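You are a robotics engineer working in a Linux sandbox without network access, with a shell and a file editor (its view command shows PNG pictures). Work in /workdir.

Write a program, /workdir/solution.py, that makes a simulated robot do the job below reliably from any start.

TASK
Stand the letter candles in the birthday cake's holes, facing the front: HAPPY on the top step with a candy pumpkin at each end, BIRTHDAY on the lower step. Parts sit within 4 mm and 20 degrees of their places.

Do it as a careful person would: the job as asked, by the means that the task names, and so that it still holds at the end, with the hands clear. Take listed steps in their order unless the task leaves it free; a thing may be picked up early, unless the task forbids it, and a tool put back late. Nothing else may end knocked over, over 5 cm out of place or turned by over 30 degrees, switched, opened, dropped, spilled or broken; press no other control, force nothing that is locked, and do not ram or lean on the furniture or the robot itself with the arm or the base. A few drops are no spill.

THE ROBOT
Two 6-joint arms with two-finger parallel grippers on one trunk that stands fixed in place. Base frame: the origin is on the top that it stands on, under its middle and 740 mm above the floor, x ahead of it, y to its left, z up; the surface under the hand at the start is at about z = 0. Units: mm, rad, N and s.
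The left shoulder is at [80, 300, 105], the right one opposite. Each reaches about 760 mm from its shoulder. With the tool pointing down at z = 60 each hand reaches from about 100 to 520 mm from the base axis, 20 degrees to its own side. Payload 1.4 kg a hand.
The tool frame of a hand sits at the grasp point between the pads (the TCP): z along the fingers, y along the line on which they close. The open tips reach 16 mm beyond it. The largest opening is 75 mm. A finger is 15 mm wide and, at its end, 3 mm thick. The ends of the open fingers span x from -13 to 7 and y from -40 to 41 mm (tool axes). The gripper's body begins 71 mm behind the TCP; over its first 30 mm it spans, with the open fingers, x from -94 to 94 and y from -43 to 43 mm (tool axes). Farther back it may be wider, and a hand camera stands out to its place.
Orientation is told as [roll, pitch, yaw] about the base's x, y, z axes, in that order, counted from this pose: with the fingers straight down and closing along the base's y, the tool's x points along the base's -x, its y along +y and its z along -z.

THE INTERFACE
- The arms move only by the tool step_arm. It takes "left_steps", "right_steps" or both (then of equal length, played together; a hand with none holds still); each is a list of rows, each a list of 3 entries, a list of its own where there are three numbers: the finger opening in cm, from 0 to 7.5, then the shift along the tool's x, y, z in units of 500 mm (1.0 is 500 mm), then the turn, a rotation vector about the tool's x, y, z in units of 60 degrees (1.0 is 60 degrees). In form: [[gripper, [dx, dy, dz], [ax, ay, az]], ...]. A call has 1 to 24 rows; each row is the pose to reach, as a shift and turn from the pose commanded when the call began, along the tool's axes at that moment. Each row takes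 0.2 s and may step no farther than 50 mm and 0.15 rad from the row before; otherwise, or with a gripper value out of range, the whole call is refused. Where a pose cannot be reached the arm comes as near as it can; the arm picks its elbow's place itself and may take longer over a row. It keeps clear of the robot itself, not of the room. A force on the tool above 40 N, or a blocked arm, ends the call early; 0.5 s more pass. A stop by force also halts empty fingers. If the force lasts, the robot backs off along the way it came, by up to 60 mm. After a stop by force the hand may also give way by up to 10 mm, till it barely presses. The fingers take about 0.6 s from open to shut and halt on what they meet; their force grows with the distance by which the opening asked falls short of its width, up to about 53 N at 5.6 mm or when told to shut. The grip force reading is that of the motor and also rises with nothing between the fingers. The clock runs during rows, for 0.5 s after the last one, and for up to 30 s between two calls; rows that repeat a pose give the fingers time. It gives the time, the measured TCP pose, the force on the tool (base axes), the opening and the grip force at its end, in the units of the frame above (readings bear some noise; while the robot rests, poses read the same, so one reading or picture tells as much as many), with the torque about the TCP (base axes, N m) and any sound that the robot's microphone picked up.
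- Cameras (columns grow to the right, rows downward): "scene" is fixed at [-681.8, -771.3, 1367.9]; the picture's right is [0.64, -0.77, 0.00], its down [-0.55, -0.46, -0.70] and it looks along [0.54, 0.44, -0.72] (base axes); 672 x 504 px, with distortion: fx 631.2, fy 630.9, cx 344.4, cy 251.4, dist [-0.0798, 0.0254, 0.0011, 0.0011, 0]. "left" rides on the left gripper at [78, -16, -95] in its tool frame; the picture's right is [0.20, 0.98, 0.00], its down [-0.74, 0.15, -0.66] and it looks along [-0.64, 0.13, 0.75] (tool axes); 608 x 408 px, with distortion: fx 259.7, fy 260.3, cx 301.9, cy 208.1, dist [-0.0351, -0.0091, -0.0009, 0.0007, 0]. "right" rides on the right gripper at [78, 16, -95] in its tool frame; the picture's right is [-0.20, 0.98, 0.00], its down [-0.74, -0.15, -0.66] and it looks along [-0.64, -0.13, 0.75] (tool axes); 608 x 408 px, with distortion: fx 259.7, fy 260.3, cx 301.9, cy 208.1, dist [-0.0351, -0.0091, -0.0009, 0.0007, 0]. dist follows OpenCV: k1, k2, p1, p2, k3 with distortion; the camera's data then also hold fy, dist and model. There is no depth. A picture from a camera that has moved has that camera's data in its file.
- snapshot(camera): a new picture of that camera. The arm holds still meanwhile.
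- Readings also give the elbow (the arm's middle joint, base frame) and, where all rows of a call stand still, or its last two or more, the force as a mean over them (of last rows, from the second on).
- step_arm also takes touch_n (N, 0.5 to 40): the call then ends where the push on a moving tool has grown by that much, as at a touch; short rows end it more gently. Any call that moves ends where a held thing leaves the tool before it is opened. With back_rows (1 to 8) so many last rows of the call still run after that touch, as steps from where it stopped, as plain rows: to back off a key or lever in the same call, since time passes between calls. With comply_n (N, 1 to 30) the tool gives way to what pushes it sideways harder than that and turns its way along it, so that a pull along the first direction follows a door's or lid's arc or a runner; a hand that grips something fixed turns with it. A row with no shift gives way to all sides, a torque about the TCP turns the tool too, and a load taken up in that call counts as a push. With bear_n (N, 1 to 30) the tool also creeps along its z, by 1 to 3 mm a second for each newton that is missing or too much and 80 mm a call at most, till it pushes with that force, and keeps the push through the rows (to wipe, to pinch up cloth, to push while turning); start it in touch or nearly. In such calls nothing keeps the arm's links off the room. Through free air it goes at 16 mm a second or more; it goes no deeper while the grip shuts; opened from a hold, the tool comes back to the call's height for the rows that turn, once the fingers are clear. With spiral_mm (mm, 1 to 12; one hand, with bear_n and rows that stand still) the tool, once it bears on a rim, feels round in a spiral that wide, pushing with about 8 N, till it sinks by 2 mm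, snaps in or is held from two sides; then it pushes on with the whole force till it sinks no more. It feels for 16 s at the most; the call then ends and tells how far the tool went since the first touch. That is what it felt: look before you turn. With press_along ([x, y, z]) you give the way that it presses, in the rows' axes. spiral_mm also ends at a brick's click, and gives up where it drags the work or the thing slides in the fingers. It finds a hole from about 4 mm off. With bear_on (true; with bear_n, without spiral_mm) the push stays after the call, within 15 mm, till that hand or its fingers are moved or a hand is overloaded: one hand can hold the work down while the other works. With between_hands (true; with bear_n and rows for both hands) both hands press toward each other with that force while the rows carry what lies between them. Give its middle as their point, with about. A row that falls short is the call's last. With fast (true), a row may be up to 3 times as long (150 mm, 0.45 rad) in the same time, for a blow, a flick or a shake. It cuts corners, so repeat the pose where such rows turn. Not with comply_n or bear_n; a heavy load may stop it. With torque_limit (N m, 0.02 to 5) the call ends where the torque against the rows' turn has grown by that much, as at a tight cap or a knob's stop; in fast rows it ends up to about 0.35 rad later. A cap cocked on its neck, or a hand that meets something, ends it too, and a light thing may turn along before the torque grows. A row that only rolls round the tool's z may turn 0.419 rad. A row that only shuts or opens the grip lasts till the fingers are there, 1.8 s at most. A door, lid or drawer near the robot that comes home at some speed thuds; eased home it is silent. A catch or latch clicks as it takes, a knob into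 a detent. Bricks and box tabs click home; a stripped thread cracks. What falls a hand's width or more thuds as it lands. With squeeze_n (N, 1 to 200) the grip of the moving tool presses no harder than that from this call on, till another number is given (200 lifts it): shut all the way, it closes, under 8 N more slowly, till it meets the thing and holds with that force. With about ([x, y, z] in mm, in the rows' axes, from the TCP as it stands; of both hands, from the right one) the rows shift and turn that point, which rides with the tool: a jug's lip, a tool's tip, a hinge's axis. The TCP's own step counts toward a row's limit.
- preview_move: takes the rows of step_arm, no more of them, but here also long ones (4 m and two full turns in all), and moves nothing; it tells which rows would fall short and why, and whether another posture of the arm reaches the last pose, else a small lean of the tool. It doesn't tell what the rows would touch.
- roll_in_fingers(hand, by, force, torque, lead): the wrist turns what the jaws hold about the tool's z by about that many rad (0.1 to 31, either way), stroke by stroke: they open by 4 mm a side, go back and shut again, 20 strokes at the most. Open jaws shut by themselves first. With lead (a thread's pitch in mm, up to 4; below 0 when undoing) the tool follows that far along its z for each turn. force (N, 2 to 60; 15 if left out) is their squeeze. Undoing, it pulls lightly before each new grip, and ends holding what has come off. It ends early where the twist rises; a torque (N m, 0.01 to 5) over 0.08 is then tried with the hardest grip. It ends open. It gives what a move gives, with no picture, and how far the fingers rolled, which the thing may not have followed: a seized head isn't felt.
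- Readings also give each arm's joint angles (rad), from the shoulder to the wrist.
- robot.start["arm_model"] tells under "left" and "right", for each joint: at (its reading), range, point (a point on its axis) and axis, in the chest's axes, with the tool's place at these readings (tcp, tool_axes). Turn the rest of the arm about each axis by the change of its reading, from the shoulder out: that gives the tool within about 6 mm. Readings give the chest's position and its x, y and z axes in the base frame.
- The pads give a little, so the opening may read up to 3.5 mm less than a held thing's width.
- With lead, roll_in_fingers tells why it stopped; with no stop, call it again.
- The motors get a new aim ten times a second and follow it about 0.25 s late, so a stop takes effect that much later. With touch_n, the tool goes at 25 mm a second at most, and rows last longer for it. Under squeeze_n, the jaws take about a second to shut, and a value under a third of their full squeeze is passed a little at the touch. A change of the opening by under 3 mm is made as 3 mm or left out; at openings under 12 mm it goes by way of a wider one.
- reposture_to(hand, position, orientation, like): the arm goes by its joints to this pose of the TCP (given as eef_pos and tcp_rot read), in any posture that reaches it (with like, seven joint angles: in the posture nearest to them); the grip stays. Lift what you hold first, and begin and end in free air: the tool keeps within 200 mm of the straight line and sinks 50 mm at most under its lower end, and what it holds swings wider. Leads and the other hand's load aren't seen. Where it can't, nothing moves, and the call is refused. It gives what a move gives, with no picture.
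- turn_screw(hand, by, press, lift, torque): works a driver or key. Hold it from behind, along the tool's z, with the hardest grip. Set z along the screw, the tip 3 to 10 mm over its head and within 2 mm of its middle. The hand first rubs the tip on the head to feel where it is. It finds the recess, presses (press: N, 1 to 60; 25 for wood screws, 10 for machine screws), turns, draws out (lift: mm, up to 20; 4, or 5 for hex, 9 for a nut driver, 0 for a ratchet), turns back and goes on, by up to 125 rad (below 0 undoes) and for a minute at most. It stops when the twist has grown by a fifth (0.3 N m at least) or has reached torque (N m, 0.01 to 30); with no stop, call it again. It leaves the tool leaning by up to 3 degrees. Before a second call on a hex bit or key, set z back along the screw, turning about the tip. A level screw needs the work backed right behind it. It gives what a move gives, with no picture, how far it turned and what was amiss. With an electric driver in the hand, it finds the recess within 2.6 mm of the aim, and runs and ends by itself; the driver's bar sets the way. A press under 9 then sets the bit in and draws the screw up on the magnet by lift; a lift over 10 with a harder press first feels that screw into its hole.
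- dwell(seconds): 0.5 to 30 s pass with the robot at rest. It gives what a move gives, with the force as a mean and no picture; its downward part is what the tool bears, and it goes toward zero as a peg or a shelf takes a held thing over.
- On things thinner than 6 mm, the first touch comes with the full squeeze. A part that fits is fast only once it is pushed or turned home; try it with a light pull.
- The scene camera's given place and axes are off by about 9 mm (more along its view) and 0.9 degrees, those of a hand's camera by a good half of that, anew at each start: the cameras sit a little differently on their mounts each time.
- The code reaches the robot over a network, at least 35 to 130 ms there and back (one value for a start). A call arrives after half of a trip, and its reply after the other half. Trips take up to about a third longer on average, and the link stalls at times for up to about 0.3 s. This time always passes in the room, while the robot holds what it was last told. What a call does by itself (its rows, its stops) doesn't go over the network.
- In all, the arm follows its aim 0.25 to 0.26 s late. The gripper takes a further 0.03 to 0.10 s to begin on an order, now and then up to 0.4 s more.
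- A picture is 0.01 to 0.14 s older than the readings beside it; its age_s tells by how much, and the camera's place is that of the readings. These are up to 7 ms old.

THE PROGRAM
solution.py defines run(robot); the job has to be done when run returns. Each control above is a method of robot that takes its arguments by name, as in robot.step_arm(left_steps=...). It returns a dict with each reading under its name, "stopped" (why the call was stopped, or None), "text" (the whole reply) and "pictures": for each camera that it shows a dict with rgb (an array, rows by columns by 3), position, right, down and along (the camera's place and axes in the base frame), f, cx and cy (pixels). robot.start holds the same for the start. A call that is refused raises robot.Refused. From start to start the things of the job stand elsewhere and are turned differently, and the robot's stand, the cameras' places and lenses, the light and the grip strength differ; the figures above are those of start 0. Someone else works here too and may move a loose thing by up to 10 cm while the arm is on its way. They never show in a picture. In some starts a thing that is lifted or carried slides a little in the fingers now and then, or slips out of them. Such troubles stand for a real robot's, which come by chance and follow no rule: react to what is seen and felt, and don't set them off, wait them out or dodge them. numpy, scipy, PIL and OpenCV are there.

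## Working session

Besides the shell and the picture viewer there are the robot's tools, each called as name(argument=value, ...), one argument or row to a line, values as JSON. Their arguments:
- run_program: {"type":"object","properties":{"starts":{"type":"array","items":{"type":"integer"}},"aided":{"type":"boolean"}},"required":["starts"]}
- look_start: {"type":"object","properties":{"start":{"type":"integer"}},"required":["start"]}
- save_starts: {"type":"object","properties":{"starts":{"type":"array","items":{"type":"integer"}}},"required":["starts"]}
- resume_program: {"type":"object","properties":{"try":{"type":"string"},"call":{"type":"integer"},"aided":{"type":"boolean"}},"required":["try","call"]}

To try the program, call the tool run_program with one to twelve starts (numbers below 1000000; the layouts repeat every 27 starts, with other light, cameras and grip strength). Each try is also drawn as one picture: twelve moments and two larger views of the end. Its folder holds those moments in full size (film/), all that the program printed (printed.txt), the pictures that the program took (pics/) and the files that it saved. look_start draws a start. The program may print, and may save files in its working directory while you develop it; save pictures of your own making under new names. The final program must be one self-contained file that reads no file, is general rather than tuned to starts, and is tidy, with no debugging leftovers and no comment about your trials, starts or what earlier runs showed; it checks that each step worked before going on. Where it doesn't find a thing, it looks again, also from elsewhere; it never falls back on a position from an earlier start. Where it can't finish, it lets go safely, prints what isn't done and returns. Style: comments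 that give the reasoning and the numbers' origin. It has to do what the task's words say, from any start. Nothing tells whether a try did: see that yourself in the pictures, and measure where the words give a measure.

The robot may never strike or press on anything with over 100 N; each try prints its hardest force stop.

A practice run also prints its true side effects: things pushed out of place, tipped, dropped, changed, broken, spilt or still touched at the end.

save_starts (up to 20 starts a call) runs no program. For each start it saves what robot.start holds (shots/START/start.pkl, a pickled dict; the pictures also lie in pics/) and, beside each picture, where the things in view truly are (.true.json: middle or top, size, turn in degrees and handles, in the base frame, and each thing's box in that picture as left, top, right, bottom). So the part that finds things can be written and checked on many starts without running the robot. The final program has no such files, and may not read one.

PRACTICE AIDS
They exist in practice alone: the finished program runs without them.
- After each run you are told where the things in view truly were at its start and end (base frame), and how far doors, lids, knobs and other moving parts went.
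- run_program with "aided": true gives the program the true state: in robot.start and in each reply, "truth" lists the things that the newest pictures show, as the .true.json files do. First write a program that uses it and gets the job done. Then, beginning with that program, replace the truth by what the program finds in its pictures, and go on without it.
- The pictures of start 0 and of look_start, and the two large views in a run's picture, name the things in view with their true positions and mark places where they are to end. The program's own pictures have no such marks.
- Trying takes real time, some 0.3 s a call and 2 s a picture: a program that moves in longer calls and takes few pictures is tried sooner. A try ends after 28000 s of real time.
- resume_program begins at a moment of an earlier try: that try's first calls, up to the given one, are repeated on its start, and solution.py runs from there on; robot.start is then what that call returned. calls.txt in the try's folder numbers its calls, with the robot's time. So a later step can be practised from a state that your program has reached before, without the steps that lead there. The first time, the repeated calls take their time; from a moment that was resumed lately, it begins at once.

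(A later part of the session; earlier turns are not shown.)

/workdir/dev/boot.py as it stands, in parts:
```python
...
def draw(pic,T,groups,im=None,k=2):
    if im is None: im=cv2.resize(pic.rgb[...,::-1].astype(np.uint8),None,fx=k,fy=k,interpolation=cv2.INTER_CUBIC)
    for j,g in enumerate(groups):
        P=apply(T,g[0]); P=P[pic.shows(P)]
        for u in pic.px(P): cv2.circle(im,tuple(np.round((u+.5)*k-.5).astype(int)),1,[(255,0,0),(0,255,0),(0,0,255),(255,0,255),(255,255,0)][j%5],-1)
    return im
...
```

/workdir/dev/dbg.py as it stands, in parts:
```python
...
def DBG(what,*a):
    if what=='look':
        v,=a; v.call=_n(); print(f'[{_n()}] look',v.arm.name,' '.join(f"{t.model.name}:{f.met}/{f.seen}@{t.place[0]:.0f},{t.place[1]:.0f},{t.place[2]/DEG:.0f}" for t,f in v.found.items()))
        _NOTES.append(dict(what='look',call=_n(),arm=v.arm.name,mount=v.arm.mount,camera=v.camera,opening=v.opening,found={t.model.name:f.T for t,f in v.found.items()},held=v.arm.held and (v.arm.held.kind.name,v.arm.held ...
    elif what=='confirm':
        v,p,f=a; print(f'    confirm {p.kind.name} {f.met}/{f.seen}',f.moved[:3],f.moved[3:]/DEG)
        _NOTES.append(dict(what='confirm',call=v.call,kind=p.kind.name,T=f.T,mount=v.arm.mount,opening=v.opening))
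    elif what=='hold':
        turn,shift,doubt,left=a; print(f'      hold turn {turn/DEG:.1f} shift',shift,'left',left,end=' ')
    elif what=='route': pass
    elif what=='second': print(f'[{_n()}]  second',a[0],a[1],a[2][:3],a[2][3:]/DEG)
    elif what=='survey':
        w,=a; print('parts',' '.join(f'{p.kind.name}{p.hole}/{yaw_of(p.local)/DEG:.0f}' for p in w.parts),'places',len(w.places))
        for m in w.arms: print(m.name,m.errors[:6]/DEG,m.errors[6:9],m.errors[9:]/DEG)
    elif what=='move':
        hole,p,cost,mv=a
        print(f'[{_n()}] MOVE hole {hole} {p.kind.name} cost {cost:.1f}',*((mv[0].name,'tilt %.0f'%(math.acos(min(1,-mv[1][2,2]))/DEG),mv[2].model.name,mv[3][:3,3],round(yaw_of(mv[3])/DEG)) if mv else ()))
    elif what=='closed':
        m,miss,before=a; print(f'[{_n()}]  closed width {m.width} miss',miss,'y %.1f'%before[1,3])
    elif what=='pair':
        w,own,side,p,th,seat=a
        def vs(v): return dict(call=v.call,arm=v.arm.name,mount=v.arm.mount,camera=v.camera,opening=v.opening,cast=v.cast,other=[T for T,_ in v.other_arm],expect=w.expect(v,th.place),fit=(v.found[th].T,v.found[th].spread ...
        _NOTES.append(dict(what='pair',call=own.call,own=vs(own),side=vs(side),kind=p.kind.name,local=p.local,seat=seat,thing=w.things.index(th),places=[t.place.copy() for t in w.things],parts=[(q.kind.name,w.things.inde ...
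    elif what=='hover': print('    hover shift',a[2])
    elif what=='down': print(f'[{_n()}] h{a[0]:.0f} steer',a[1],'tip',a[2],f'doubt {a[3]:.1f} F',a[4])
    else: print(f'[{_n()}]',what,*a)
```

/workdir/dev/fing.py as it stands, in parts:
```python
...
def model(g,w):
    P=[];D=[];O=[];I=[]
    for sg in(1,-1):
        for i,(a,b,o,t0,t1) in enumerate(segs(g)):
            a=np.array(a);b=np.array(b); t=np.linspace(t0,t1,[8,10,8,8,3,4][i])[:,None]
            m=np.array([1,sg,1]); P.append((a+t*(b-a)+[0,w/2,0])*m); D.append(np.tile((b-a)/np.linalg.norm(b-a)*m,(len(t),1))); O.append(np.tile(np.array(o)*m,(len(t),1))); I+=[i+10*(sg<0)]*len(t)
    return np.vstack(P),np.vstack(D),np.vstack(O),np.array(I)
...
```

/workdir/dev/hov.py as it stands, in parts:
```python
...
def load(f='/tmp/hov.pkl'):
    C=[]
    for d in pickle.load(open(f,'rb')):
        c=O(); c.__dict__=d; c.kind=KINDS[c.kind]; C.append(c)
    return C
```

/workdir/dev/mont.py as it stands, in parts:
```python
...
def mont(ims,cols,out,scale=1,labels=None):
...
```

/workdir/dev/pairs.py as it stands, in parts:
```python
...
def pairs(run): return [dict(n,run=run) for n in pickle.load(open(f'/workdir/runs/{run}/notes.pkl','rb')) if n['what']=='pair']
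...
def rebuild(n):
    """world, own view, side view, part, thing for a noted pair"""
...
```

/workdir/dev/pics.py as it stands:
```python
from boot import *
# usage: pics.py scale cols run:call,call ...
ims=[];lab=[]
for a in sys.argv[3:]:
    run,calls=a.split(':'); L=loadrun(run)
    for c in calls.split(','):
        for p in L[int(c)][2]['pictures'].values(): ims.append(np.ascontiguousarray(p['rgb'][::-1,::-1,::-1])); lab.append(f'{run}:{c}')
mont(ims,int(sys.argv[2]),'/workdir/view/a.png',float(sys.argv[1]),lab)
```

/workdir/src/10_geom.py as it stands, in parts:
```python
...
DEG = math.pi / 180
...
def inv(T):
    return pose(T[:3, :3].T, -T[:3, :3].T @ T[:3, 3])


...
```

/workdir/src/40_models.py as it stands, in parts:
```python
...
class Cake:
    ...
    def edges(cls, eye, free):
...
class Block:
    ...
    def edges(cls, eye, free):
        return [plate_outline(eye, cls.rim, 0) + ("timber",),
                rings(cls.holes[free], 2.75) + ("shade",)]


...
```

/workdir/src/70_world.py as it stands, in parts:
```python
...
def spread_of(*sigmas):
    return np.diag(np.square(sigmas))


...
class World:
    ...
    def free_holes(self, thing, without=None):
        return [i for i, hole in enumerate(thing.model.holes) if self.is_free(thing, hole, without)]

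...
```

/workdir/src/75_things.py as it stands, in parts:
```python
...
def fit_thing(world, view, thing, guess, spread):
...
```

run_program(
  starts=[28,31,39,13,14,16],
  aided=true,
)

```text
start 28: the program ran to its end; ended at 2780 s after 1507 calls; force stops 0; side effects: none; picture: runs/018_start28/film.png
truly, at the start (base frame, mm): birthday cake middle [380.0, 25.0, 52.0], turned -86.0 degrees; candy pumpkin middle [403.0, 349.0, 30.0], turned 42.0 degrees; letter h candle middle [352.0, -284.0, 37.0], turned -93.0 degrees; letter a candle middle [313.0, 444.0, 37.0], turned -74.0 degrees; letter p candle middle [438.0, -331.0, 37.0], turned -88.0 degrees; letter p candle middle [350.0, 280.0, 37.0], turned -67.0 degrees; letter y candle middle [426.0, -220.0, 37.0], turned -77.0 degrees; candy pumpkin middle [364.0, -395.0, 31.0], turned -93.0 degrees; letter b candle middle [338.0, 335.0, 37.0], turned -74.0 degrees; letter i candle middle [444.0, -387.0, 37.0], turned -88.0 degrees; letter r candle middle [404.0, 407.0, 37.0], turned -67.0 degrees; letter t candle middle [347.0, -228.0, 37.0], turned -77.0 degrees; letter h candle middle [432.0, -276.0, 37.0], turned -93.0 degrees; letter d candle middle [326.0, 389.0, 37.0], turned -74.0 degrees; letter a candle middle [428.0, 298.0, 37.0], turned -81.0 degrees; letter y candle middle [391.0, 462.0, 37.0], turned -67.0 degrees
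truly, at the end (base frame, mm): birthday cake middle [380.0, 25.0, 52.0], turned -86.0 degrees; candy pumpkin middle [380.0, 343.0, 30.0], turned 21.0 degrees; letter h candle middle [416.0, 97.0, 117.0], turned -86.0 degrees; letter a candle middle [340.0, -62.0, 71.0], turned -86.0 degrees; letter p candle middle [425.0, -4.0, 117.0], turned -87.0 degrees; letter p candle middle [422.0, 30.0, 117.0], turned -87.0 degrees; letter y candle middle [424.0, -40.0, 117.0], turned -86.0 degrees; candy pumpkin middle [427.0, -74.0, 110.0], turned 23.0 degrees; letter b candle middle [329.0, 143.0, 71.0], turned -86.0 degrees; letter i candle middle [330.0, 108.0, 71.0], turned -87.0 degrees; letter r candle middle [333.0, 75.0, 71.0], turned -86.0 degrees; letter t candle middle [334.0, 41.0, 71.0], turned -87.0 degrees; letter h candle middle [338.0, 4.0, 71.0], turned -87.0 degrees; letter d candle middle [339.0, -27.0, 71.0], turned -86.0 degrees; letter a candle middle [419.0, 62.0, 117.0], turned -86.0 degrees; letter y candle middle [344.0, -95.0, 71.0], turned -86.0 degrees

start 31: the program ran to its end; ended at 1794 s after 1136 calls; force stops 0; side effects: none; picture: runs/018_start31/film.png
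truly, at the start (base frame, mm): birthday cake middle [327.0, 21.0, 52.0], turned 90.0 degrees; candy pumpkin middle [425.0, 349.0, 31.0], turned -66.0 degrees; letter h candle middle [351.0, -273.0, 37.0], turned -107.0 degrees; letter a candle middle [316.0, 433.0, 37.0], turned -70.0 degrees; letter p candle middle [422.0, -340.0, 37.0], turned -102.0 degrees; letter p candle middle [365.0, 272.0, 37.0], turned -63.0 degrees; letter y candle middle [438.0, -230.0, 37.0], turned -91.0 degrees; candy pumpkin middle [334.0, -384.0, 31.0], turned -107.0 degrees; letter b candle middle [349.0, 326.0, 37.0], turned -70.0 degrees; letter i candle middle [414.0, -396.0, 37.0], turned -102.0 degrees; letter r candle middle [409.0, 403.0, 37.0], turned -63.0 degrees; letter t candle middle [359.0, -218.0, 37.0], turned -91.0 degrees; letter h candle middle [430.0, -285.0, 37.0], turned -107.0 degrees; letter d candle middle [332.0, 380.0, 37.0], turned -70.0 degrees; letter a candle middle [441.0, 295.0, 37.0], turned -77.0 degrees; letter y candle middle [393.0, 456.0, 37.0], turned -63.0 degrees
truly, at the end (base frame, mm): birthday cake middle [327.0, 21.0, 52.0], turned 90.0 degrees; candy pumpkin middle [285.0, 125.0, 111.0], turned 171.0 degrees; letter h candle middle [284.0, -48.0, 117.0], turned 89.0 degrees; letter a candle middle [284.0, -14.0, 117.0], turned 90.0 degrees; letter p candle middle [286.0, 20.0, 117.0], turned 90.0 degrees; letter p candle middle [286.0, 54.0, 117.0], turned 90.0 degrees; letter y candle middle [286.0, 88.0, 117.0], turned 91.0 degrees; candy pumpkin middle [284.0, -82.0, 110.0], turned -101.0 degrees; letter b candle middle [371.0, -99.0, 71.0], turned 90.0 degrees; letter i candle middle [372.0, -64.0, 71.0], turned 90.0 degrees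; letter r candle middle [371.0, -31.0, 71.0], turned 90.0 degrees; letter t candle middle [371.0, 4.0, 71.0], turned 90.0 degrees; letter h candle middle [371.0, 37.0, 71.0], turned 90.0 degrees; letter d candle middle [373.0, 73.0, 71.0], turned 91.0 degrees; letter a candle middle [370.0, 105.0, 71.0], turned 90.0 degrees; letter y candle middle [372.0, 140.0, 71.0], turned 90.0 degrees

start 39: the program ran to its end; ended at 1576 s after 1055 calls; force stops 0; side effects: none; picture: runs/018_start39/film.png
truly, at the start (base frame, mm): birthday cake middle [178.0, 25.0, 52.0], turned -90.0 degrees; candy pumpkin middle [255.0, 350.0, 31.0], turned -77.0 degrees; letter h candle middle [189.0, -284.0, 37.0], turned -82.0 degrees; letter a candle middle [163.0, 452.0, 37.0], turned -81.0 degrees; letter p candle middle [281.0, -314.0, 37.0], turned -77.0 degrees; letter p candle middle [182.0, 285.0, 37.0], turned -74.0 degrees; candy pumpkin middle [221.0, -391.0, 31.0], turned -82.0 degrees; letter b candle middle [176.0, 341.0, 37.0], turned -81.0 degrees; letter i candle middle [297.0, -368.0, 37.0], turned -77.0 degrees; letter r candle middle [249.0, 405.0, 37.0], turned -74.0 degrees; letter t candle middle [173.0, -230.0, 37.0], turned -66.0 degrees; letter h candle middle [265.0, -261.0, 37.0], turned -82.0 degrees; letter d candle middle [169.0, 397.0, 37.0], turned -81.0 degrees; letter a candle middle [261.0, 294.0, 37.0], turned -88.0 degrees; letter y candle middle [243.0, 461.0, 37.0], turned -74.0 degrees; candle block middle [212.0, 373.0, 14.0], turned -84.0 degrees
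truly, at the end (base frame, mm): birthday cake middle [178.0, 26.0, 52.0], turned -90.0 degrees; candy pumpkin middle [220.0, 128.0, 111.0], turned -81.0 degrees; letter h candle middle [220.0, 93.0, 117.0], turned -90.0 degrees; letter a candle middle [134.0, -61.0, 71.0], turned -90.0 degrees; letter p candle middle [220.0, -7.0, 117.0], turned -90.0 degrees; letter p candle middle [221.0, 27.0, 117.0], turned -90.0 degrees; letter y candle middle [220.0, -41.0, 117.0], turned -90.0 degrees; candy pumpkin middle [221.0, -76.0, 111.0], turned -9.0 degrees; letter b candle middle [134.0, 146.0, 71.0], turned -90.0 degrees; letter i candle middle [134.0, 109.0, 71.0], turned -90.0 degrees; letter r candle middle [135.0, 75.0, 71.0], turned -91.0 degrees; letter t candle middle [134.0, 43.0, 71.0], turned -90.0 degrees; letter h candle middle [134.0, 10.0, 71.0], turned -90.0 degrees; letter d candle middle [134.0, -25.0, 71.0], turned -90.0 degrees; letter a candle middle [221.0, 58.0, 117.0], turned -90.0 degrees; letter y candle middle [133.0, -95.0, 71.0], turned -90.0 degrees

start 13: the program ran to its end; ended at 1601 s after 1046 calls; force stops 0; side effects: none; picture: runs/018_start13/film.png
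truly, at the start (base frame, mm): birthday cake middle [337.0, -101.0, 52.0], turned -164.0 degrees; candy pumpkin middle [406.0, 178.0, 31.0], turned -75.0 degrees; letter h candle middle [343.0, -421.0, 37.0], turned -102.0 degrees; letter a candle middle [311.0, 278.0, 37.0], turned -79.0 degrees; letter p candle middle [421.0, -480.0, 37.0], turned -97.0 degrees; letter y candle middle [426.0, -368.0, 37.0], turned -86.0 degrees; candy pumpkin middle [338.0, -532.0, 31.0], turned -102.0 degrees; letter b candle middle [327.0, 167.0, 37.0], turned -79.0 degrees; letter i candle middle [418.0, -536.0, 37.0], turned -97.0 degrees; letter r candle middle [398.0, 234.0, 37.0], turned -72.0 degrees; letter t candle middle [346.0, -365.0, 37.0], turned -86.0 degrees; letter h candle middle [423.0, -424.0, 37.0], turned -102.0 degrees; letter d candle middle [319.0, 222.0, 37.0], turned -79.0 degrees; letter a candle middle [414.0, 123.0, 37.0], turned -86.0 degrees; letter y candle middle [390.0, 289.0, 37.0], turned -72.0 degrees; candle block middle [362.0, 200.0, 14.0], turned -82.0 degrees
truly, at the end (base frame, mm): birthday cake middle [337.0, -101.0, 52.0], turned -164.0 degrees; candy pumpkin middle [249.0, -169.0, 111.0], turned -89.0 degrees; letter h candle middle [413.0, -121.0, 117.0], turned -163.0 degrees; letter a candle middle [245.0, -82.0, 71.0], turned -164.0 degrees; letter p candle middle [350.0, -140.0, 117.0], turned -158.0 degrees; letter p candle middle [318.0, -151.0, 117.0], turned -169.0 degrees; letter y candle middle [281.0, -159.0, 117.0], turned -166.0 degrees; candy pumpkin middle [445.0, -113.0, 111.0], turned -55.0 degrees; letter b candle middle [441.0, -26.0, 71.0], turned -166.0 degrees; letter i candle middle [408.0, -34.0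, 71.0], turned -162.0 degrees; letter r candle middle [376.0, -45.0, 71.0], turned -160.0 degrees; letter t candle middle [340.0, -55.0, 71.0], turned -164.0 degrees; letter h candle middle [307.0, -64.0, 71.0], turned -164.0 degrees; letter d candle middle [278.0, -73.0, 71.0], turned -164.0 degrees; letter a candle middle [382.0, -132.0, 117.0], turned -164.0 degrees; letter y candle middle [209.0, -91.0, 71.0], turned -164.0 degrees

start 14: the program ran to its end; ended at 1417 s after 912 calls; force stops 0; side effects: none; picture: runs/018_start14/film.png
truly, at the start (base frame, mm): birthday cake middle [332.0, -67.0, 52.0], turned -87.0 degrees; candy pumpkin middle [449.0, 230.0, 31.0], turned -88.0 degrees; letter h candle middle [300.0, -365.0, 37.0], turned -102.0 degrees; letter a candle middle [379.0, 349.0, 37.0], turned -92.0 degrees; letter p candle middle [377.0, -425.0, 37.0], turned -97.0 degrees; letter p candle middle [364.0, 182.0, 37.0], turned -85.0 degrees; letter y candle middle [383.0, -313.0, 37.0], turned -86.0 degrees; candy pumpkin middle [294.0, -477.0, 31.0], turned -102.0 degrees; letter b candle middle [369.0, 238.0, 37.0], turned -92.0 degrees; letter i candle middle [374.0, -481.0, 37.0], turned -97.0 degrees; letter r candle middle [454.0, 286.0, 37.0], turned -85.0 degrees; letter t candle middle [303.0, -309.0, 37.0], turned -86.0 degrees; letter h candle middle [380.0, -369.0, 37.0], turned -102.0 degrees; letter d candle middle [374.0, 293.0, 37.0], turned -92.0 degrees; letter a candle middle [443.0, 174.0, 37.0], turned -99.0 degrees; letter y candle middle [459.0, 342.0, 37.0], turned -85.0 degrees
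truly, at the end (base frame, mm): birthday cake middle [332.0, -67.0, 52.0], turned -87.0 degrees; candy pumpkin middle [369.0, 36.0, 111.0], turned -78.0 degrees; letter h candle middle [369.0, 1.0, 117.0], turned -90.0 degrees; letter a candle middle [370.0, -31.0, 117.0], turned -90.0 degrees; letter p candle middle [375.0, -97.0, 117.0], turned -86.0 degrees; letter p candle middle [373.0, -63.0, 117.0], turned -84.0 degrees; letter y candle middle [296.0, -189.0, 71.0], turned -87.0 degrees; candy pumpkin middle [380.0, -165.0, 111.0], turned 21.0 degrees; letter b candle middle [281.0, 51.0, 71.0], turned -86.0 degrees; letter i candle middle [282.0, 14.0, 71.0], turned -78.0 degrees; letter r candle middle [284.0, -17.0, 71.0], turned -86.0 degrees; letter t candle middle [288.0, -53.0, 71.0], turned -87.0 degrees; letter h candle middle [289.0, -88.0, 71.0], turned -87.0 degrees; letter d candle middle [291.0, -120.0, 71.0], turned -86.0 degrees; letter a candle middle [293.0, -156.0, 71.0], turned -87.0 degrees; letter y candle middle [377.0, -131.0, 117.0], turned -87.0 degrees

start 16: the program ran to its end; ended at 2102 s after 1219 calls; force stops 0; side effects: birthday cake broken; picture: runs/018_start16/film.png
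truly, at the start (base frame, mm): birthday cake middle [295.0, 38.0, 52.0], turned -92.0 degrees; candy pumpkin middle [353.0, 341.0, 31.0], turned -83.0 degrees; letter h candle middle [308.0, -266.0, 37.0], turned -133.0 degrees; letter a candle middle [272.0, 452.0, 37.0], turned -87.0 degrees; letter p candle middle [343.0, -357.0, 37.0], turned -128.0 degrees; letter p candle middle [273.0, 285.0, 37.0], turned -80.0 degrees; letter y candle middle [406.0, -265.0, 37.0], turned -117.0 degrees; candy pumpkin middle [245.0, -359.0, 31.0], turned -133.0 degrees; letter b candle middle [273.0, 341.0, 37.0], turned -87.0 degrees; letter i candle middle [311.0, -404.0, 37.0], turned -128.0 degrees; letter r candle middle [352.0, 397.0, 37.0], turned -80.0 degrees; letter t candle middle [340.0, -220.0, 37.0], turned -117.0 degrees; letter h candle middle [374.0, -311.0, 37.0], turned -133.0 degrees; letter d candle middle [272.0, 397.0, 37.0], turned -87.0 degrees; letter a candle middle [353.0, 285.0, 37.0], turned -94.0 degrees; letter y candle middle [352.0, 453.0, 37.0], turned -80.0 degrees
truly, at the end (base frame, mm): birthday cake middle [295.0, 38.0, 47.0], turned -92.0 degrees; candy pumpkin middle [340.0, 139.0, 97.0], turned 66.0 degrees; letter a candle middle [340.0, 73.0, 103.0], turned -93.0 degrees; letter p candle middle [335.0, 5.0, 103.0], turned -81.0 degrees; letter p candle middle [336.0, 39.0, 103.0], turned -80.0 degrees; letter y candle middle [332.0, -31.0, 103.0], turned -89.0 degrees; candy pumpkin middle [335.0, -64.0, 97.0], turned 17.0 degrees; letter b candle middle [253.0, 161.0, 65.0], turned -88.0 degrees; letter h candle middle [338.0, 107.0, 103.0], turned -88.0 degrees; letter d candle middle [248.0, -9.0, 65.0], turned -91.0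 degrees; letter a candle middle [247.0, -43.0, 65.0], turned -91.0 degrees; letter y candle middle [354.0, 285.0, 37.0], turned -60.0 degrees; candle block middle [313.0, 369.0, 14.0], turned -90.0 degrees; birthday leaflet middle [591.0, 121.0, 133.0], turned -88.0 degrees
```

```bash
cd /workdir; for s in 28 31 39 13 14 16; do echo == $s; grep -h "Trying\|Stopped\|Not done\|All 15\|^calls\|Error" runs/018_start$s/printed.txt | cut -c1-170; done; python dev/an.py 018_start16 | cut -c1-150; cat /tmp/p3a.txt | cut -c1-220
```

```text
== 28
Trying again: the pumpkin does not show where it stood
Trying again: the pumpkin has slipped out of the fingers
Trying again: the left arm was stopped: stopped in row 2 (left hand): the held thing left the tool; the commanded pose is now the measured one
Trying again: the left arm was stopped: stopped in row 2 (left hand): the held thing left the tool; the commanded pose is now the measured one
Trying again: the left arm was stopped: stopped in row 2 (left hand): the held thing left the tool; the commanded pose is now the measured one
Trying again: the left arm was stopped: stopped in row 2 (left hand): the held thing left the tool; the commanded pose is now the measured one
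Trying again: the pumpkin stands otherwise than planned
Trying again: the left arm was stopped: stopped in row 2 (left hand): the held thing left the tool; the commanded pose is now the measured one
Trying again: the right arm was stopped: out of reach
Trying again: the I stands otherwise than planned
Trying again: the left arm was stopped: stopped in row 2 (left hand): the held thing left the tool; the commanded pose is now the measured one
Trying again: the left arm was stopped: stopped in row 2 (left hand): the held thing left the tool; the commanded pose is now the measured one
Trying again: the left arm was stopped: stopped in row 2 (left hand): the held thing left the tool; the commanded pose is now the measured one
Trying again: the left arm was stopped: stopped in row 1 (left hand): the held thing left the tool; the commanded pose is now the measured one
Trying again: the left arm was stopped: stopped in row 2 (left hand): the held thing left the tool; the commanded pose is now the measured one
Trying again: the left arm was stopped: stopped in row 2 (left hand): the held thing left the tool; the commanded pose is now the measured one
Trying again: the left arm was stopped: stopped in row 2 (left hand): the held thing left the tool; the commanded pose is now the measured one
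Trying again: the left arm was stopped: stopped in row 2 (left hand): the held thing left the tool; the commanded pose is now the measured one
Not done: pumpkin (top step)
calls 1508 real 5182 cpu 594
== 31
Trying again: the cake is out of sight
Trying again: the right hand finds no place to watch from
All 15 parts stand in their holes.
calls 1137 real 3034 cpu 432
== 39
All 15 parts stand in their holes.
calls 1056 real 2720 cpu 395
== 13
Trying again: the cake has been moved, or the P has slid
All 15 parts stand in their holes.
calls 1047 real 2697 cpu 381
== 14
All 15 parts stand in their holes.
calls 913 real 2278 cpu 303
== 16
Trying again: the right arm was stopped: out of reach
Trying again: the right arm was stopped: out of reach
Trying again: the left hand finds no place to watch from
Trying again: the left hand finds no place to watch from
Trying again: the left arm was stopped: out of reach
Trying again: the cake has been moved, or the Y has slid
Trying again: the cake is out of sight
Trying again: the cake has been moved, or the Y has slid
Trying again: the cake is out of sight
Trying again: the right hand finds no place to watch from
Trying again: the cake is out of sight
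Trying again: the cake is out of sight
calls 1220 real 3651 cpu 618
== 018_start16
27 1 H c22.5 right tilt 32 cake [-68. 42. 108.] 0  |29: 371,-18,-71 yaw-41 tilt0
33 1 H c29.8 right tilt 32 cake [-68. 42. 108.] 0  |35: 371,-18,-71 yaw-41 tilt0 |40: 371,-18,-71 yaw-41 tilt0
57 1 H c20.0 right tilt 32 cake [-34. 42. 108.] 0  |59: 91,-0,94 yaw0 tilt0
60 1 H c20.0 right tilt 32 cake [ 0. 42. 108.] 0  |62: 93,-1,96 yaw0 tilt0
63 1 H c20.0 right tilt 32 cake [ 34. 42. 108.] 0  |65: 93,-2,95 yaw0 tilt0
72 1 H c20.0 right tilt 32 cake [ 68. 42. 108.] 0  |91: -0,0,25 yaw-1 tilt1 |100: -2,-1,9 yaw0 tilt4
100 1 H c28.1 left tilt 20 cake [-68. 42. 108.] 0  |144: -0,-0,25 yaw1 tilt0 |153: -1,-0,9 yaw0 tilt2
153 2 A c30.0 left tilt 20 cake [-119. -44. 62.] -30  |198: 0,-0,25 yaw-29 tilt2 |210: -2,1,9 yaw-30 tilt5
210 2 A c20.0 left tilt 20 cake [-34. 42. 108.] 0  |258: 0,1,23 yaw0 tilt0 |267: -0,-0,9 yaw0 tilt1
267 3 P c30.0 left tilt 20 cake [ 0. 42. 108.] 0  |306: -1,-0,24 yaw0 tilt2 |315: -1,-0,9 yaw0 tilt4
315 4 P c18.1 right tilt 20 cake [ 34. 42. 108.] 0  |357: -0,0,24 yaw0 tilt1 |366: -0,0,9 yaw0 tilt3
366 5 Y c20.7 right tilt 20 cake [ 68. 42. 108.] 0  |405: 1,0,25 yaw0 tilt0 |414: 1,0,9 yaw0 tilt0
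414 0 pumpkin c33.2 left tilt 8 cake [-102. 42. 108.] 60  |457: 0,-1,20 yaw158 tilt1 |467: 0,-1,3 yaw158 tilt0
467 6 pumpkin c15.9 right tilt 20 cake [102. 42. 108.] 0  |513: -0,-0,17 yaw109 tilt2 |523: -0,-0,3 yaw109 tilt4
523 7 B c10.0 left tilt 20 cake [-119. -44. 62.] 0  |565: 1,1,26 yaw0 tilt1 |576: -1,-0,9 yaw0 tilt1
576 8 I c10.8 right tilt 26 cake [-85. -44. 62.] 0  |620: 1,1,25 yaw1 tilt1 |631: 1,0,9 yaw1 tilt2
631 9 R c10.3 left tilt 20 cake [-51. -44. 62.] 0  |673: 0,1,25 yaw0 tilt1 |684: 1,0,9 yaw0 tilt3
684 10 T c11.4 right tilt 26 cake [-17. -44. 62.] 0  |728: 1,1,25 yaw1 tilt2 |739: 1,0,9 yaw0 tilt3
739 11 H c22.2 right tilt 20 cake [ 17. -44. 62.] 0  |783: -0,1,24 yaw0 tilt1 |794: 2,-0,9 yaw0 tilt3
794 12 D c11.7 left tilt 8 cake [ 51. -44. 62.] 0  |837: -0,1,25 yaw0 tilt2 |848: -1,-0,9 yaw0 tilt4
848 13 A c10.0 left tilt 20 cake [ 85. -44. 62.] 0  |890: -0,2,25 yaw0 tilt1 |901: -1,-1,9 yaw0 tilt3
901 14 Y c10.0 left tilt 20 cake [119. -44. 62.] 0  |947: -2,3,24 yaw0 tilt1 |958: 2,0,3 yaw7 tilt6
      ! 945 birthday cak (295.0, 38.0, 52.0, -92.0)->(295.0, 38.0, 51.0, -92.0)
      ! 948 birthday cak (295.0, 38.0, 51.0, -92.0)->(295.0, 38.0, 48.0, -92.0)
      ! 949 birthday cak (295.0, 38.0, 48.0, -92.0)->(295.0, 38.0, 46.0, -92.0)
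      ! 950 birthday cak (295.0, 38.0, 46.0, -92.0)->(295.0, 38.0, 45.0, -92.0)
      ! 951 birthday cak (295.0, 38.0, 45.0, -92.0)->(295.0, 38.0, 47.0, -92.0)
958 14 Y c10.0 left tilt 20 cake [119. -44. 62.] 0  |993: -96,-2,139 yaw1 tilt5 |995: -96,-2,140 yaw1 tilt5
997 14 Y c14.5 left tilt 20 cake [119. -44. 62.] 0  |1015: -18,9,36 yaw1 tilt4 |1016: -18,9,36 yaw1 tilt4
1018 14 Y c23.3 left tilt 20 cake [119. -44. 62.] 30  |1050: -11,9,31 yaw30 tilt6 |1051: -11,9,31 yaw30 tilt6
1053 14 Y c16.4 left tilt 9 cake [119. -44. 62.] 0  |1068: -19,-2,44 yaw0 tilt14 |1069: -19,-2,44 yaw0 tilt14
1071 14 Y c23.7 left tilt 9 cake [119. -44. 62.] -30  |1095: -51,83,41 yaw3 tilt6 |1097: -51,83,41 yaw3 tilt6
1099 14 Y c27.3 left tilt 9 cake [119. -44. 62.] 0  |1129: -20,9,32 yaw1 tilt13 |1130: -20,9,32 yaw1 tilt13
1132 14 Y c30.4 left tilt 11 cake [119. -44. 62.] 30  |1215: -51,83,41 yaw3 tilt6 |1218: -51,83,41 yaw3 tilt6
0 -91 15  H:R275 A:L267 P:L285 P:R268 Y:R247 p:L265 p:R251 B:L255 I:R302 R:L293 T:R270 H:R290 D:L302 A:L352 Y:L391 spare [0.03, 0.03] 2 [np.True_, np.True_] 60
1 -86 16  H:R270L226 A:L233 P:L225 P:R244 Y:R234 p:L238 p:R224 B:L273 I:R303 R:L235 T:R232 H:R258 D:L240 A:L292 Y:L289 spare [0.03, 0.03] 2 [np.True_, np.True_] 98
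2 -93 16  H:R265 A:L273R335 P:L268 P:R259 Y:R268 p:L301 p:R306 B:L345 I:R387 R:L351 T:R376 H:R325 D:L411 A:L371 Y:L360 spare [0.02, 0.03] 2 [np.True_, np.True_] 139
3 -23 17  H:R287L222 A:L218 P:L233 P:R338L239 Y:L213 p:R313 p:L224 B:L277 I:R294 R:L254 T:R303 H:R289 D:L258 A:L270 Y:R376 spare [0.03, 0.03] 2 [np.True_, np.True_] 85
4 90 19  H:R285 A:L295 P:L297R292 P:R245 Y:R324L249 p:R298 p:L276 B:L265 I:R346 R:L323 T:R301bR303 H:R301bR321 D:L328 A:L328 Y:L360 spare [0.03, 0.03] 2 [np.True_, np.True_] 90
5 -13 15  H:R290(6) A:L232 P:L211 P:R283 Y:L212 p:R337 p:L236 B:L317 I:R305 R:L318 T:R288 H:R308 D:L228 A:L245 Y:R290 spare [0.03, 0.03] 2 [np.True_, np.True_] 65
6 -88 19  H:R229 A:L219 P:L273R215 P:R386R264 Y:L273R260 p:L244 p:R272 B:L243 I:R326L274 R:L259 T:R265 H:R279 D:L244 A:L288(6) Y:R319 spare [0.03, 0.03] 2 [np.True_, np.True_] 108
7 179 16  H:R251 A:L304 P:L342R251 P:R212 Y:R264 p:R225 p:L312 B:L385 I:R309 R:L296 T:R305 H:R305 D:L284 A:L255 Y:L242 spare [0.02, 0.03] 2 [np.True_, np.True_] 62
8 -16 17  H:R287L239 A:L234 P:L209 P:R339L220 Y:L214 p:R314 p:L225 B:L257 I:R339 R:L269 T:R324 H:R362 D:L258 A:L271 Y:R310 spare [0.02, 0.03] 2 [np.True_, np.True_] 82
9 -92 18  H:L249 A:L383L237 P:L258 P:R228 Y:L383L213 p:L250 p:R220 B:L383 I:R347 R:L296 T:L282 H:R238 D:L283R300 A:L293 Y:R267 spare [0.03, 0.03] 2 [np.True_, np.True_] 80
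10 -90 17  H:R248 A:L335L247 P:L244 P:R231 Y:R236 p:L261 p:R268 B:L279 I:R321L271 R:L255 T:R325 H:R259 D:L343 A:L321 Y:L300 spare [0.01, 0.03] 2 [np.True_, np.True_] 89
11 -18 19  H:R261L233 A:L321L217 P:L190 P:R305L223 Y:L203 p:R318 p:L250 B:L378R309 I:R259 R:L245 T:R326 H:R286 D:L249 A:L283 Y:R301 spare [0.03, 0.03] 2 [np.True_, np.True_] 97
12 -90 19  H:R329 A:L264R286 P:L295L289 P:R270 Y:R268 p:L333 p:R318 B:L321 I:R267<the left arm finds no free way>R339 R:L320 T:R400 H:R317 D:L394 A:L370 Y:L345 spare [0.03, 0.03] 2 [np.True_, np.True_] 104
13 -164 19  H:R231 A:L227R220 P:R205 P:R239 Y:L313R225 p:R237 p:R262 B:R246 I:R244 R:L414R258 T:R246 H:R249 D:L414R261 A:L319 Y:R259 spare [0.03, 0.03] 2 [np.True_, np.True_] 72
14 -87 16  H:R229 A:L185 P:L227 P:R246 Y:L270R227 p:L240 p:R244 B:L275 I:R287 R:L332 T:R249 H:R261 D:L314 A:L249 Y:R312 spare [0.03, 0.03] 2 [np.True_, np.True_] 74
15 -180 16  H:R243 A:L287 P:R226 P:L295 Y:L253 p:L302 p:R223 B:L344 I:R277L332 R:L315 T:R236 H:R317 D:L299 A:L299 Y:R321 spare [-0.03, 0.03] 2 [np.True_, np.True_] 65
16 -92 16  H:R256 A:L343L236 P:L220 P:R238 Y:R242 p:L219 p:R274 B:L266 I:R260 R:L268 T:R327 H:R305 D:L312 A:L331 Y:L310 spare [0.03, -0.06] 2 [np.True_, np.True_] 83
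17 -93 15  H:R217 A:L192 P:L253 P:R226 Y:R186 p:L251 p:R261 B:L280 I:R287 R:L263 T:R314 H:R256 D:L313 A:L333 Y:L313 spare [0.03, -0.0] 2 [np.True_, np.True_] 73
18 -90 15  H:R336 A:L266 P:L345 P:R272 Y:L294 p:L311 p:R330 B:L266 I:R358 R:L286 T:R245 H:R282 D:L362 A:L350 Y:R332 spare [0.03, -0.05] 2 [np.True_, np.True_] 107
19 -85 15  H:R231 A:L207 P:L206 P:R250 Y:R272 p:L255 p:R250 B:L278 I:R247 R:L305 T:R263 H:R268 D:L328 A:L286 Y:L251 spare [0.03, 0.03] 2 [np.True_, np.True_] 76
20 -174 16  H:R213 A:L294 P:R220 P:R206 Y:R215 p:R227 p:L337 B:L347 I:R266L294 R:L314 T:R265 H:R243 D:L306 A:L292 Y:L279 spare [0.03, 0.03] 2 [np.True_, np.True_] 96
21 -91 23  H:R337R222 A:L243R232 P:R242 P:R337R242 Y:L243R233 p:L239 p:R252 B:L272 I:R331L273 R:L305 T:R337R262 H:R382(6) D:L376bR262 A:L373bR282 Y:R382 spare [0.03, 0.03] 2 [np.True_, np.True_] 120
22 -87 17  H:R233 A:L218 P:L242 P:R264 Y:L276R242 p:L234 p:R276 B:L276 I:R342L273 R:L341 T:R278 H:R260 D:L286 A:L309 Y:R250 spare [0.03, -0.01] 2 [np.True_, np.True_] 107
23 -89 17  H:R288L266 A:L358L252 P:L237 P:R225 Y:R227 p:L232 p:R231 B:L272 I:R323 R:L291 T:R288 H:R293 D:L293 A:L299 Y:L317 spare [-0.08, 0.03] 2 [np.True_, np.True_] 93
24 -91 16  H:R210 A:L229 P:L253 P:R261 Y:R256 p:L271 p:R275 B:L256 I:R316L275 R:L295 T:R269 H:R262 D:L304 A:L285 Y:L323 spare [0.03, -0.02] 2 [np.True_, np.True_] 69
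25 -14 17  H:R277L208 A:L214 P:L210 P:R277L244 Y:L202 p:R300 p:L220 B:L272 I:R305 R:L241 T:R312 H:R300 D:L261 A:L254 Y:R296 spare [0.03, 0.02] 2 [np.True_, np.True_] 82
26 -93 15  H:R237 A:L213 P:L235 P:R249 Y:R235 p:L245 p:R262 B:L349 I:R263 R:L300 T:R274 H:R254 D:L280 A:L376 Y:L348 spare [0.03, 0.03] 2 [np.True_, np.True_] 52
```

```bash
cd /workdir; awk '/^\[901\] MOVE/,/^\[958\] MOVE/' runs/018_start16/printed.txt | cut -c1-190; awk '/^\[27\] MOVE/,/^\[72\] MOVE/' runs/018_start16/printed.txt | cut -c1-190; grep -A2 "^parts" runs/018_start16/printed.txt | head -3; tail -12 runs/018_start16/printed.txt | cut -c1-200
```

```text
[901] MOVE hole 14 Y cost 10.0 left tilt 20 cake [119. -44.  62.] 0
[904] look left block:120/126@301,375,92
    confirm Y 67/75 [ 0.5  0.5 -0.4] [ 0.1 -0.5  0.1]
[910] look left block:110/118@301,375,92
    confirm Y 67/76 [ 0.6  0.1 -0.4] [-0.1  0.4 -0.2]
[910]  second True True [-0.9  0.  -0.3] [-0.   0.1  0.2]
[918]  closed width 8.5 miss [-0.7  0.4  0.2] y 0.4
[928] look left 
[929] watch 313.3084901714315 [  51.3 -253.1  217.2]
[930] look right cake:75/78@297,50,-90 block:50/55@334,-303,57
[938] look left block:39/54@334,-303,57
[939] look right cake:67/72@297,50,-90 block:50/55@334,-303,57
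      hold turn 0.6 shift [ 0.7 -1.9] left [2.9 0.2] [939] h12 steer [ 0.7 -0.5 -0.5] tip [-4.5 -2.5 13.6] doubt 0.6 F [ 4.3 -7.7  2.9]
[943] look left 
[944] look right cake:66/72@296,50,-90 block:49/55@334,-303,57
      hold turn 0.4 shift [ 0.9 -2.6] left [2.3 0.5] [944] h5 steer [-0.7  0.4 -1. ] tip [0.3 1.2 6.8] doubt 0.5 F [-1.7 -0.1  2.9]
[946] look left 
[947] look right cake:57/71@297,50,-90 block:50/55@334,-303,57
      hold turn 0.3 shift [ 1.2 -3.1] left [0.7 1.5] [947] h-2 steer [ 0.6  0.  -1.2] tip [0.3 0.3 0.7] doubt 0.3 F [0.5 1.4 5.4]
[958] look right block:52/55@334,-303,57
    confirm Y 53/75 [ 4.7 -2.5 -2.7] [0.3 2.2 2.2]
[958] MOVE hole 14 Y cost 10.0 left tilt 20 cake [119. -44.  62.] 0
[27] MOVE hole 1 H cost 22.5 right tilt 32 cake [-68.  42. 108.] 0
[29] look right block:40/52@335,-304,57 cake:109/144@295,45,-90
    confirm H 68/77 [-0.6 -0.2 -0.6] [ 0.6 -0.1 -0. ]
Trying again: the right arm was stopped: out of reach
[33] MOVE hole 1 H cost 29.8 right tilt 32 cake [-68.  42. 108.] 0
[35] look right block:67/72@335,-304,57
    confirm H 58/77 [-0.8 -0.2 -0. ] [ 0.5 -0.2 -1.7]
[40] look right block:34/37@335,-304,57
    confirm H 69/79 [-1.4  0.4 -0.5] [0.2 0.3 0.3]
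[40]  second True True [-0.9  1.5 -0.2] [0.2 0.3 0.1]
[46]  closed width 8.6 miss [ 0.2 -0.4  0.1] y 0.1
Trying again: the right arm was stopped: out of reach
[57] MOVE hole 1 H cost 20.0 right tilt 32 cake [-34.  42. 108.] 0
[59] look right cake:73/82@294,45,-90
Trying again: the left hand finds no place to watch from
[60] MOVE hole 1 H cost 20.0 right tilt 32 cake [  0.  42. 108.] 0
[62] look right cake:90/95@294,45,-91
Trying again: the left hand finds no place to watch from
[63] MOVE hole 1 H cost 20.0 right tilt 32 cake [ 34.  42. 108.] 0
[65] look right cake:92/102@294,45,-91
Trying again: the left arm was stopped: out of reach
[72] MOVE hole 1 H cost 20.0 right tilt 32 cake [ 68.  42. 108.] 0
parts P4/-171 B5/-179 A7/-177 D6/-178 Y3/-169 R2/-170 A0/167 pumpkin1/90 P1/173 I0/176 H6/170 H2/171 T7/-178 Y3/-176 pumpkin4/60 places 3
left [ 1.8 -0.7  0.5  1.3 -1.2 -1. ] [ 2.  -0.4 -6.6] [-0.9  0.7 -0.2  0.7  0.2  1.2]
right [ 1.1 -0.4 -0.6 -1.5  0.5 -3.7] [ 2.2  0.7 -7.8] [-0.4 -0.4  0.   0.2  0.3  1. ]
  File "solution.py", line 1919, in g
    try: r=f(**k)
           ~^^^^^
    return self._answer()
           ~~~~~~~~~~~~^^
Refused: row 1 steps farther than a row can; nothing moved

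calls 1220 real 3651 cpu 618
                                                                                                                                                                                                        
```

```bash
cd /workdir; python - <<'E'
import pickle,glob,re
for f in sorted(glob.glob('runs/018*/log.pkl')):
    L=pickle.load(open(f,'rb'))
    for i,(n,k,r) in enumerate(L):
        if isinstance(r,dict) and ('heard' in r['text'] or 'out of reach' in r['text']):
            h=[x for x in k if '_steps' in x][0][:-6] if n=='step_arm' else 'left'
            print(f[5:16],i,n,len(k.get(h+'_steps',[])),r[h+'_eef_pos'],r[h+'_joint angles'],[l[l.find('('):][:150] for l in r['text'].split('\n') if 'heard' in l or 'reach' in l])
E
cd dev; python pics.py 0.9 3 018_start16:928,938,946,930,944,947
```

```text
018_start16 31 step_arm 2 [314.4, -278.8, 107.1] [-0.007, -0.321, 0.0, 2.187, 0.874, 1.25, -0.785] ['(row 1: the arm would meet the other arm; short by 6.0 mm and 0.017 rad)']
018_start16 55 step_arm 18 [358.0, -28.6, 224.5] [0.679, 0.365, 0.0, 1.0, 1.407, 1.234, -0.836] ['(row 15: the arm would meet the other arm; short by 27.0 mm and 0.052 rad)']
018_start16 66 step_arm 24 [243.6, -254.6, 189.1] [1.257, 0.609, 0.0, 1.012, 0.593, 1.595, 0.021] ['(row 2: the arm would meet the other arm; short by 23.0 mm and 0.035 rad)']
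018_start16 68 step_arm 24 [243.1, -253.0, 187.8] [1.257, 0.609, 0.0, 1.012, 0.604, 1.595, 0.021] ['(row 1: the arm would meet the other arm; short by 33.0 mm and 0.052 rad)']
018_start16 1206 step_arm 15 [314.5, -181.7, 196.5] [0.49, -0.052, 0.0, 1.585, 1.302, 1.614, -0.199] ['(row 9: the arm would meet the other arm; short by 9.0 mm and 0.017 rad)']
018_start28 639 step_arm 2 [440.9, -78.7, 206.9] [0.407, 0.586, 0.0, 0.752, 1.531, 1.023, -1.152] ['(row 1: joint 4 at its end (1 is at the shoulder); short by 3.0 mm and 0.017 rad)']
```

View /workdir/view/a.png

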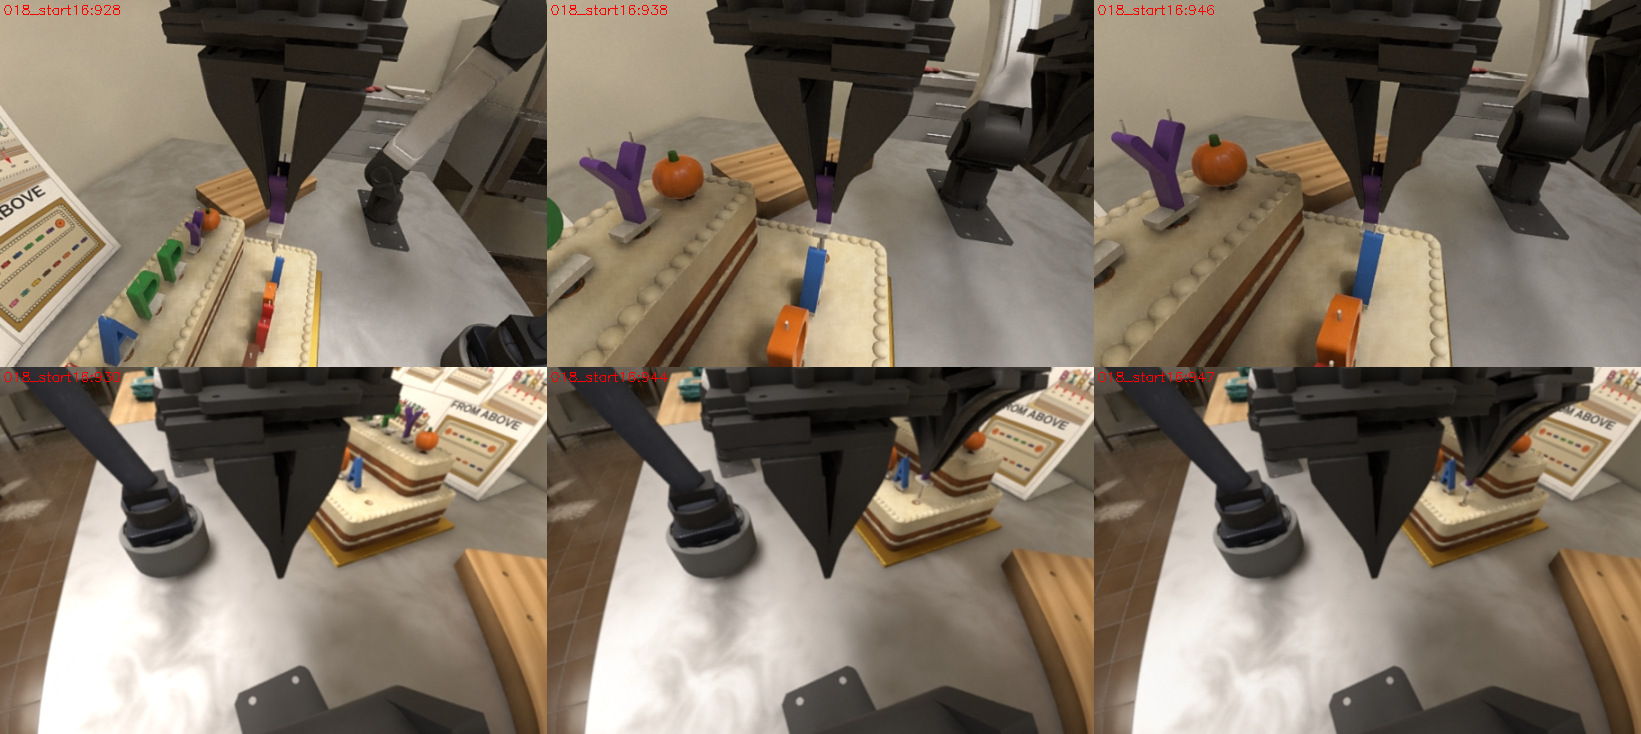

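```bash
cd /workdir/dev; cat > bl.py <<'E'
from pairs import *
# own views in which the thing was not found
ims=[];lab=[];tot=0
for run in sys.argv[1:]:
    for n in pairs(run):
        tot+=1
        if n['own']['fit'] or (run=='018_start16' and n['call']>950): continue
        w,own,side,part,th=rebuild(n)
        T,sp=own.expect; loose=sp+spread_of(2,2,.5,.003,.003,.02)
        keep=[]; oe=th.model.edges
        f=fit_thing(w,own,th,T,loose)
        print(run[-2:],n['call'],n['kind'],n['seat'][:3,3],f'{f.met}/{f.seen}',f.moved[:3],f.moved[3:]/DEG,'sd',np.sqrt(np.diag(sp))[:3],np.sqrt(np.diag(f.spread))[:3])
        if not lab or abs(n['call']-int(lab[-1].split(':')[1]))>15:
            ims.append(draw(own,f.T,th.model.edges(inv(f.T)[:3,3],w.free_holes(th)),k=2)[::-1,::-1].copy()); lab.append(f"{run[-2:]}:{n['call']}")
    _L=None; import pairs as PP; PP._L.clear()
print(tot)
mont(ims[:9],3,'/workdir/view/a.png',0.55,lab)
E
OMP_NUM_THREADS=1 python bl.py 018_start16 018_start31 018_start13 018_start14 018_start39 018_start28
```

```text
16 938 Y [119. -44.  62.] 11/12 [0.   0.06 0.01] [ 0.   -0.    0.01] sd [1.33 1.13 0.94] [2.4  0.67 1.  ]
16 943 Y [119. -44.  62.] 11/11 [-0.04 -0.73 -0.13] [-0.01  0.02 -0.03] sd [1.31 1.12 0.94] [2.39 0.68 0.99]
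16 946 Y [119. -44.  62.] 11/11 [-0.19 -3.53 -0.65] [-0.07  0.08 -0.24] sd [1.29 1.1  0.94] [2.38 0.7  0.99]
31 595 I [-85. -44.  62.] 13/13 [ 0.41  0.71 -0.12] [0.   0.01 0.07] sd [1.09 1.31 1.16] [0.57 0.42 0.59]
31 603 I [-85. -44.  62.] 10/10 [ 0.58  1.42 -0.51] [0.08 0.03 0.1 ] sd [1.07 1.29 1.16] [0.62 0.51 0.7 ]
31 713 T [-17. -44.  62.] 4/4 [-0.61 -0.65 -0.12] [ 0.01  0.02 -0.08] sd [1.14 1.2  1.08] [1.01 0.48 1.1 ]
31 719 T [-17. -44.  62.] 2/2 [-0.1  -0.09 -0.01] [ 0.    0.   -0.01] sd [1.14 1.19 1.08] [1.1  0.54 1.11]
31 722 T [-17. -44.  62.] 1/1 [ 0.02 -0.02  0.01] [-0.   -0.    0.01] sd [1.13 1.18 1.08] [1.76 1.8  1.11]
31 774 H [ 17. -44.  62.] 6/6 [-0.01  0.33  0.01] [ 0.   -0.   -0.15] sd [1.13 1.21 1.09] [0.9  0.39 1.02]
31 780 H [ 17. -44.  62.] 5/5 [0.04 0.21 0.01] [ 0.   -0.   -0.17] sd [1.12 1.2  1.1 ] [0.95 0.38 1.02]
31 784 H [ 17. -44.  62.] 2/2 [-0.39  0.31 -0.14] [ 0.02  0.02 -0.05] sd [1.11 1.2  1.1 ] [1.2  0.52 1.03]
13 893 D [ 51. -44.  62.] 22/34 [0.12 3.22 0.64] [ 0.14  0.   -0.09] sd [1.26 1.23 1.23] [2.36 0.16 0.7 ]
13 896 D [ 51. -44.  62.] 23/33 [0.09 3.11 0.92] [ 0.13  0.01 -0.21] sd [1.25 1.22 1.24] [2.35 0.15 0.67]
13 1014 Y [119. -44.  62.] 11/13 [-0.45  2.66  0.81] [ 0.12 -0.    0.24] sd [1.26 1.27 1.22] [1.12 0.62 1.03]
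13 1020 Y [119. -44.  62.] 12/12 [3.31 3.25 0.85] [ 0.14 -0.01  0.26] sd [1.25 1.26 1.22] [0.81 0.69 1.18]
13 1024 Y [119. -44.  62.] 13/20 [3.77 3.45 1.13] [ 0.15 -0.02  0.22] sd [1.25 1.26 1.23] [0.88 0.44 0.75]
13 1030 Y [119. -44.  62.] 12/12 [0.14 3.13 0.88] [0.14 0.01 0.22] sd [1.24 1.25 1.23] [0.71 0.73 1.16]
14 888 Y [119. -44.  62.] 0/0 [0. 0. 0.] [0. 0. 0.] sd [1.06 1.36 1.11] [2.26 2.42 1.22]
14 891 Y [119. -44.  62.] 0/0 [0. 0. 0.] [0. 0. 0.] sd [1.04 1.35 1.11] [2.25 2.41 1.22]
14 894 Y [119. -44.  62.] 0/0 [ 0.02 -1.02 -0.18] [-0.03 -0.01 -0.27] sd [1.03 1.33 1.11] [2.25 1.39 1.17]
39 1026 Y [119. -44.  62.] 12/12 [1.38 1.86 0.69] [ 0.03 -0.15 -0.07] sd [1.2  1.05 0.84] [0.85 0.58 0.66]
39 1030 Y [119. -44.  62.] 11/11 [0.15 1.53 0.48] [ 0.02 -0.07 -0.13] sd [1.18 1.04 0.84] [2.29 0.59 0.64]
39 1036 Y [119. -44.  62.] 12/12 [1.78 0.83 0.14] [ 0.01 -0.04 -0.18] sd [1.17 1.02 0.84] [0.74 0.68 0.93]
28 1230 Y [119. -44.  62.] 11/11 [ 0.12 -0.37  0.2 ] [ 0.01 -0.04  0.21] sd [1.22 1.14 1.08] [2.3  0.61 0.6 ]
28 1234 Y [119. -44.  62.] 12/12 [ 0.13 -1.38  0.05] [-0.01 -0.03  0.04] sd [1.21 1.12 1.08] [2.29 0.58 0.57]
28 1237 Y [119. -44.  62.] 13/13 [ 1.57 -1.88  0.08] [-0.01 -0.05 -0.02] sd [1.2  1.11 1.08] [0.92 0.58 0.53]
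343
```

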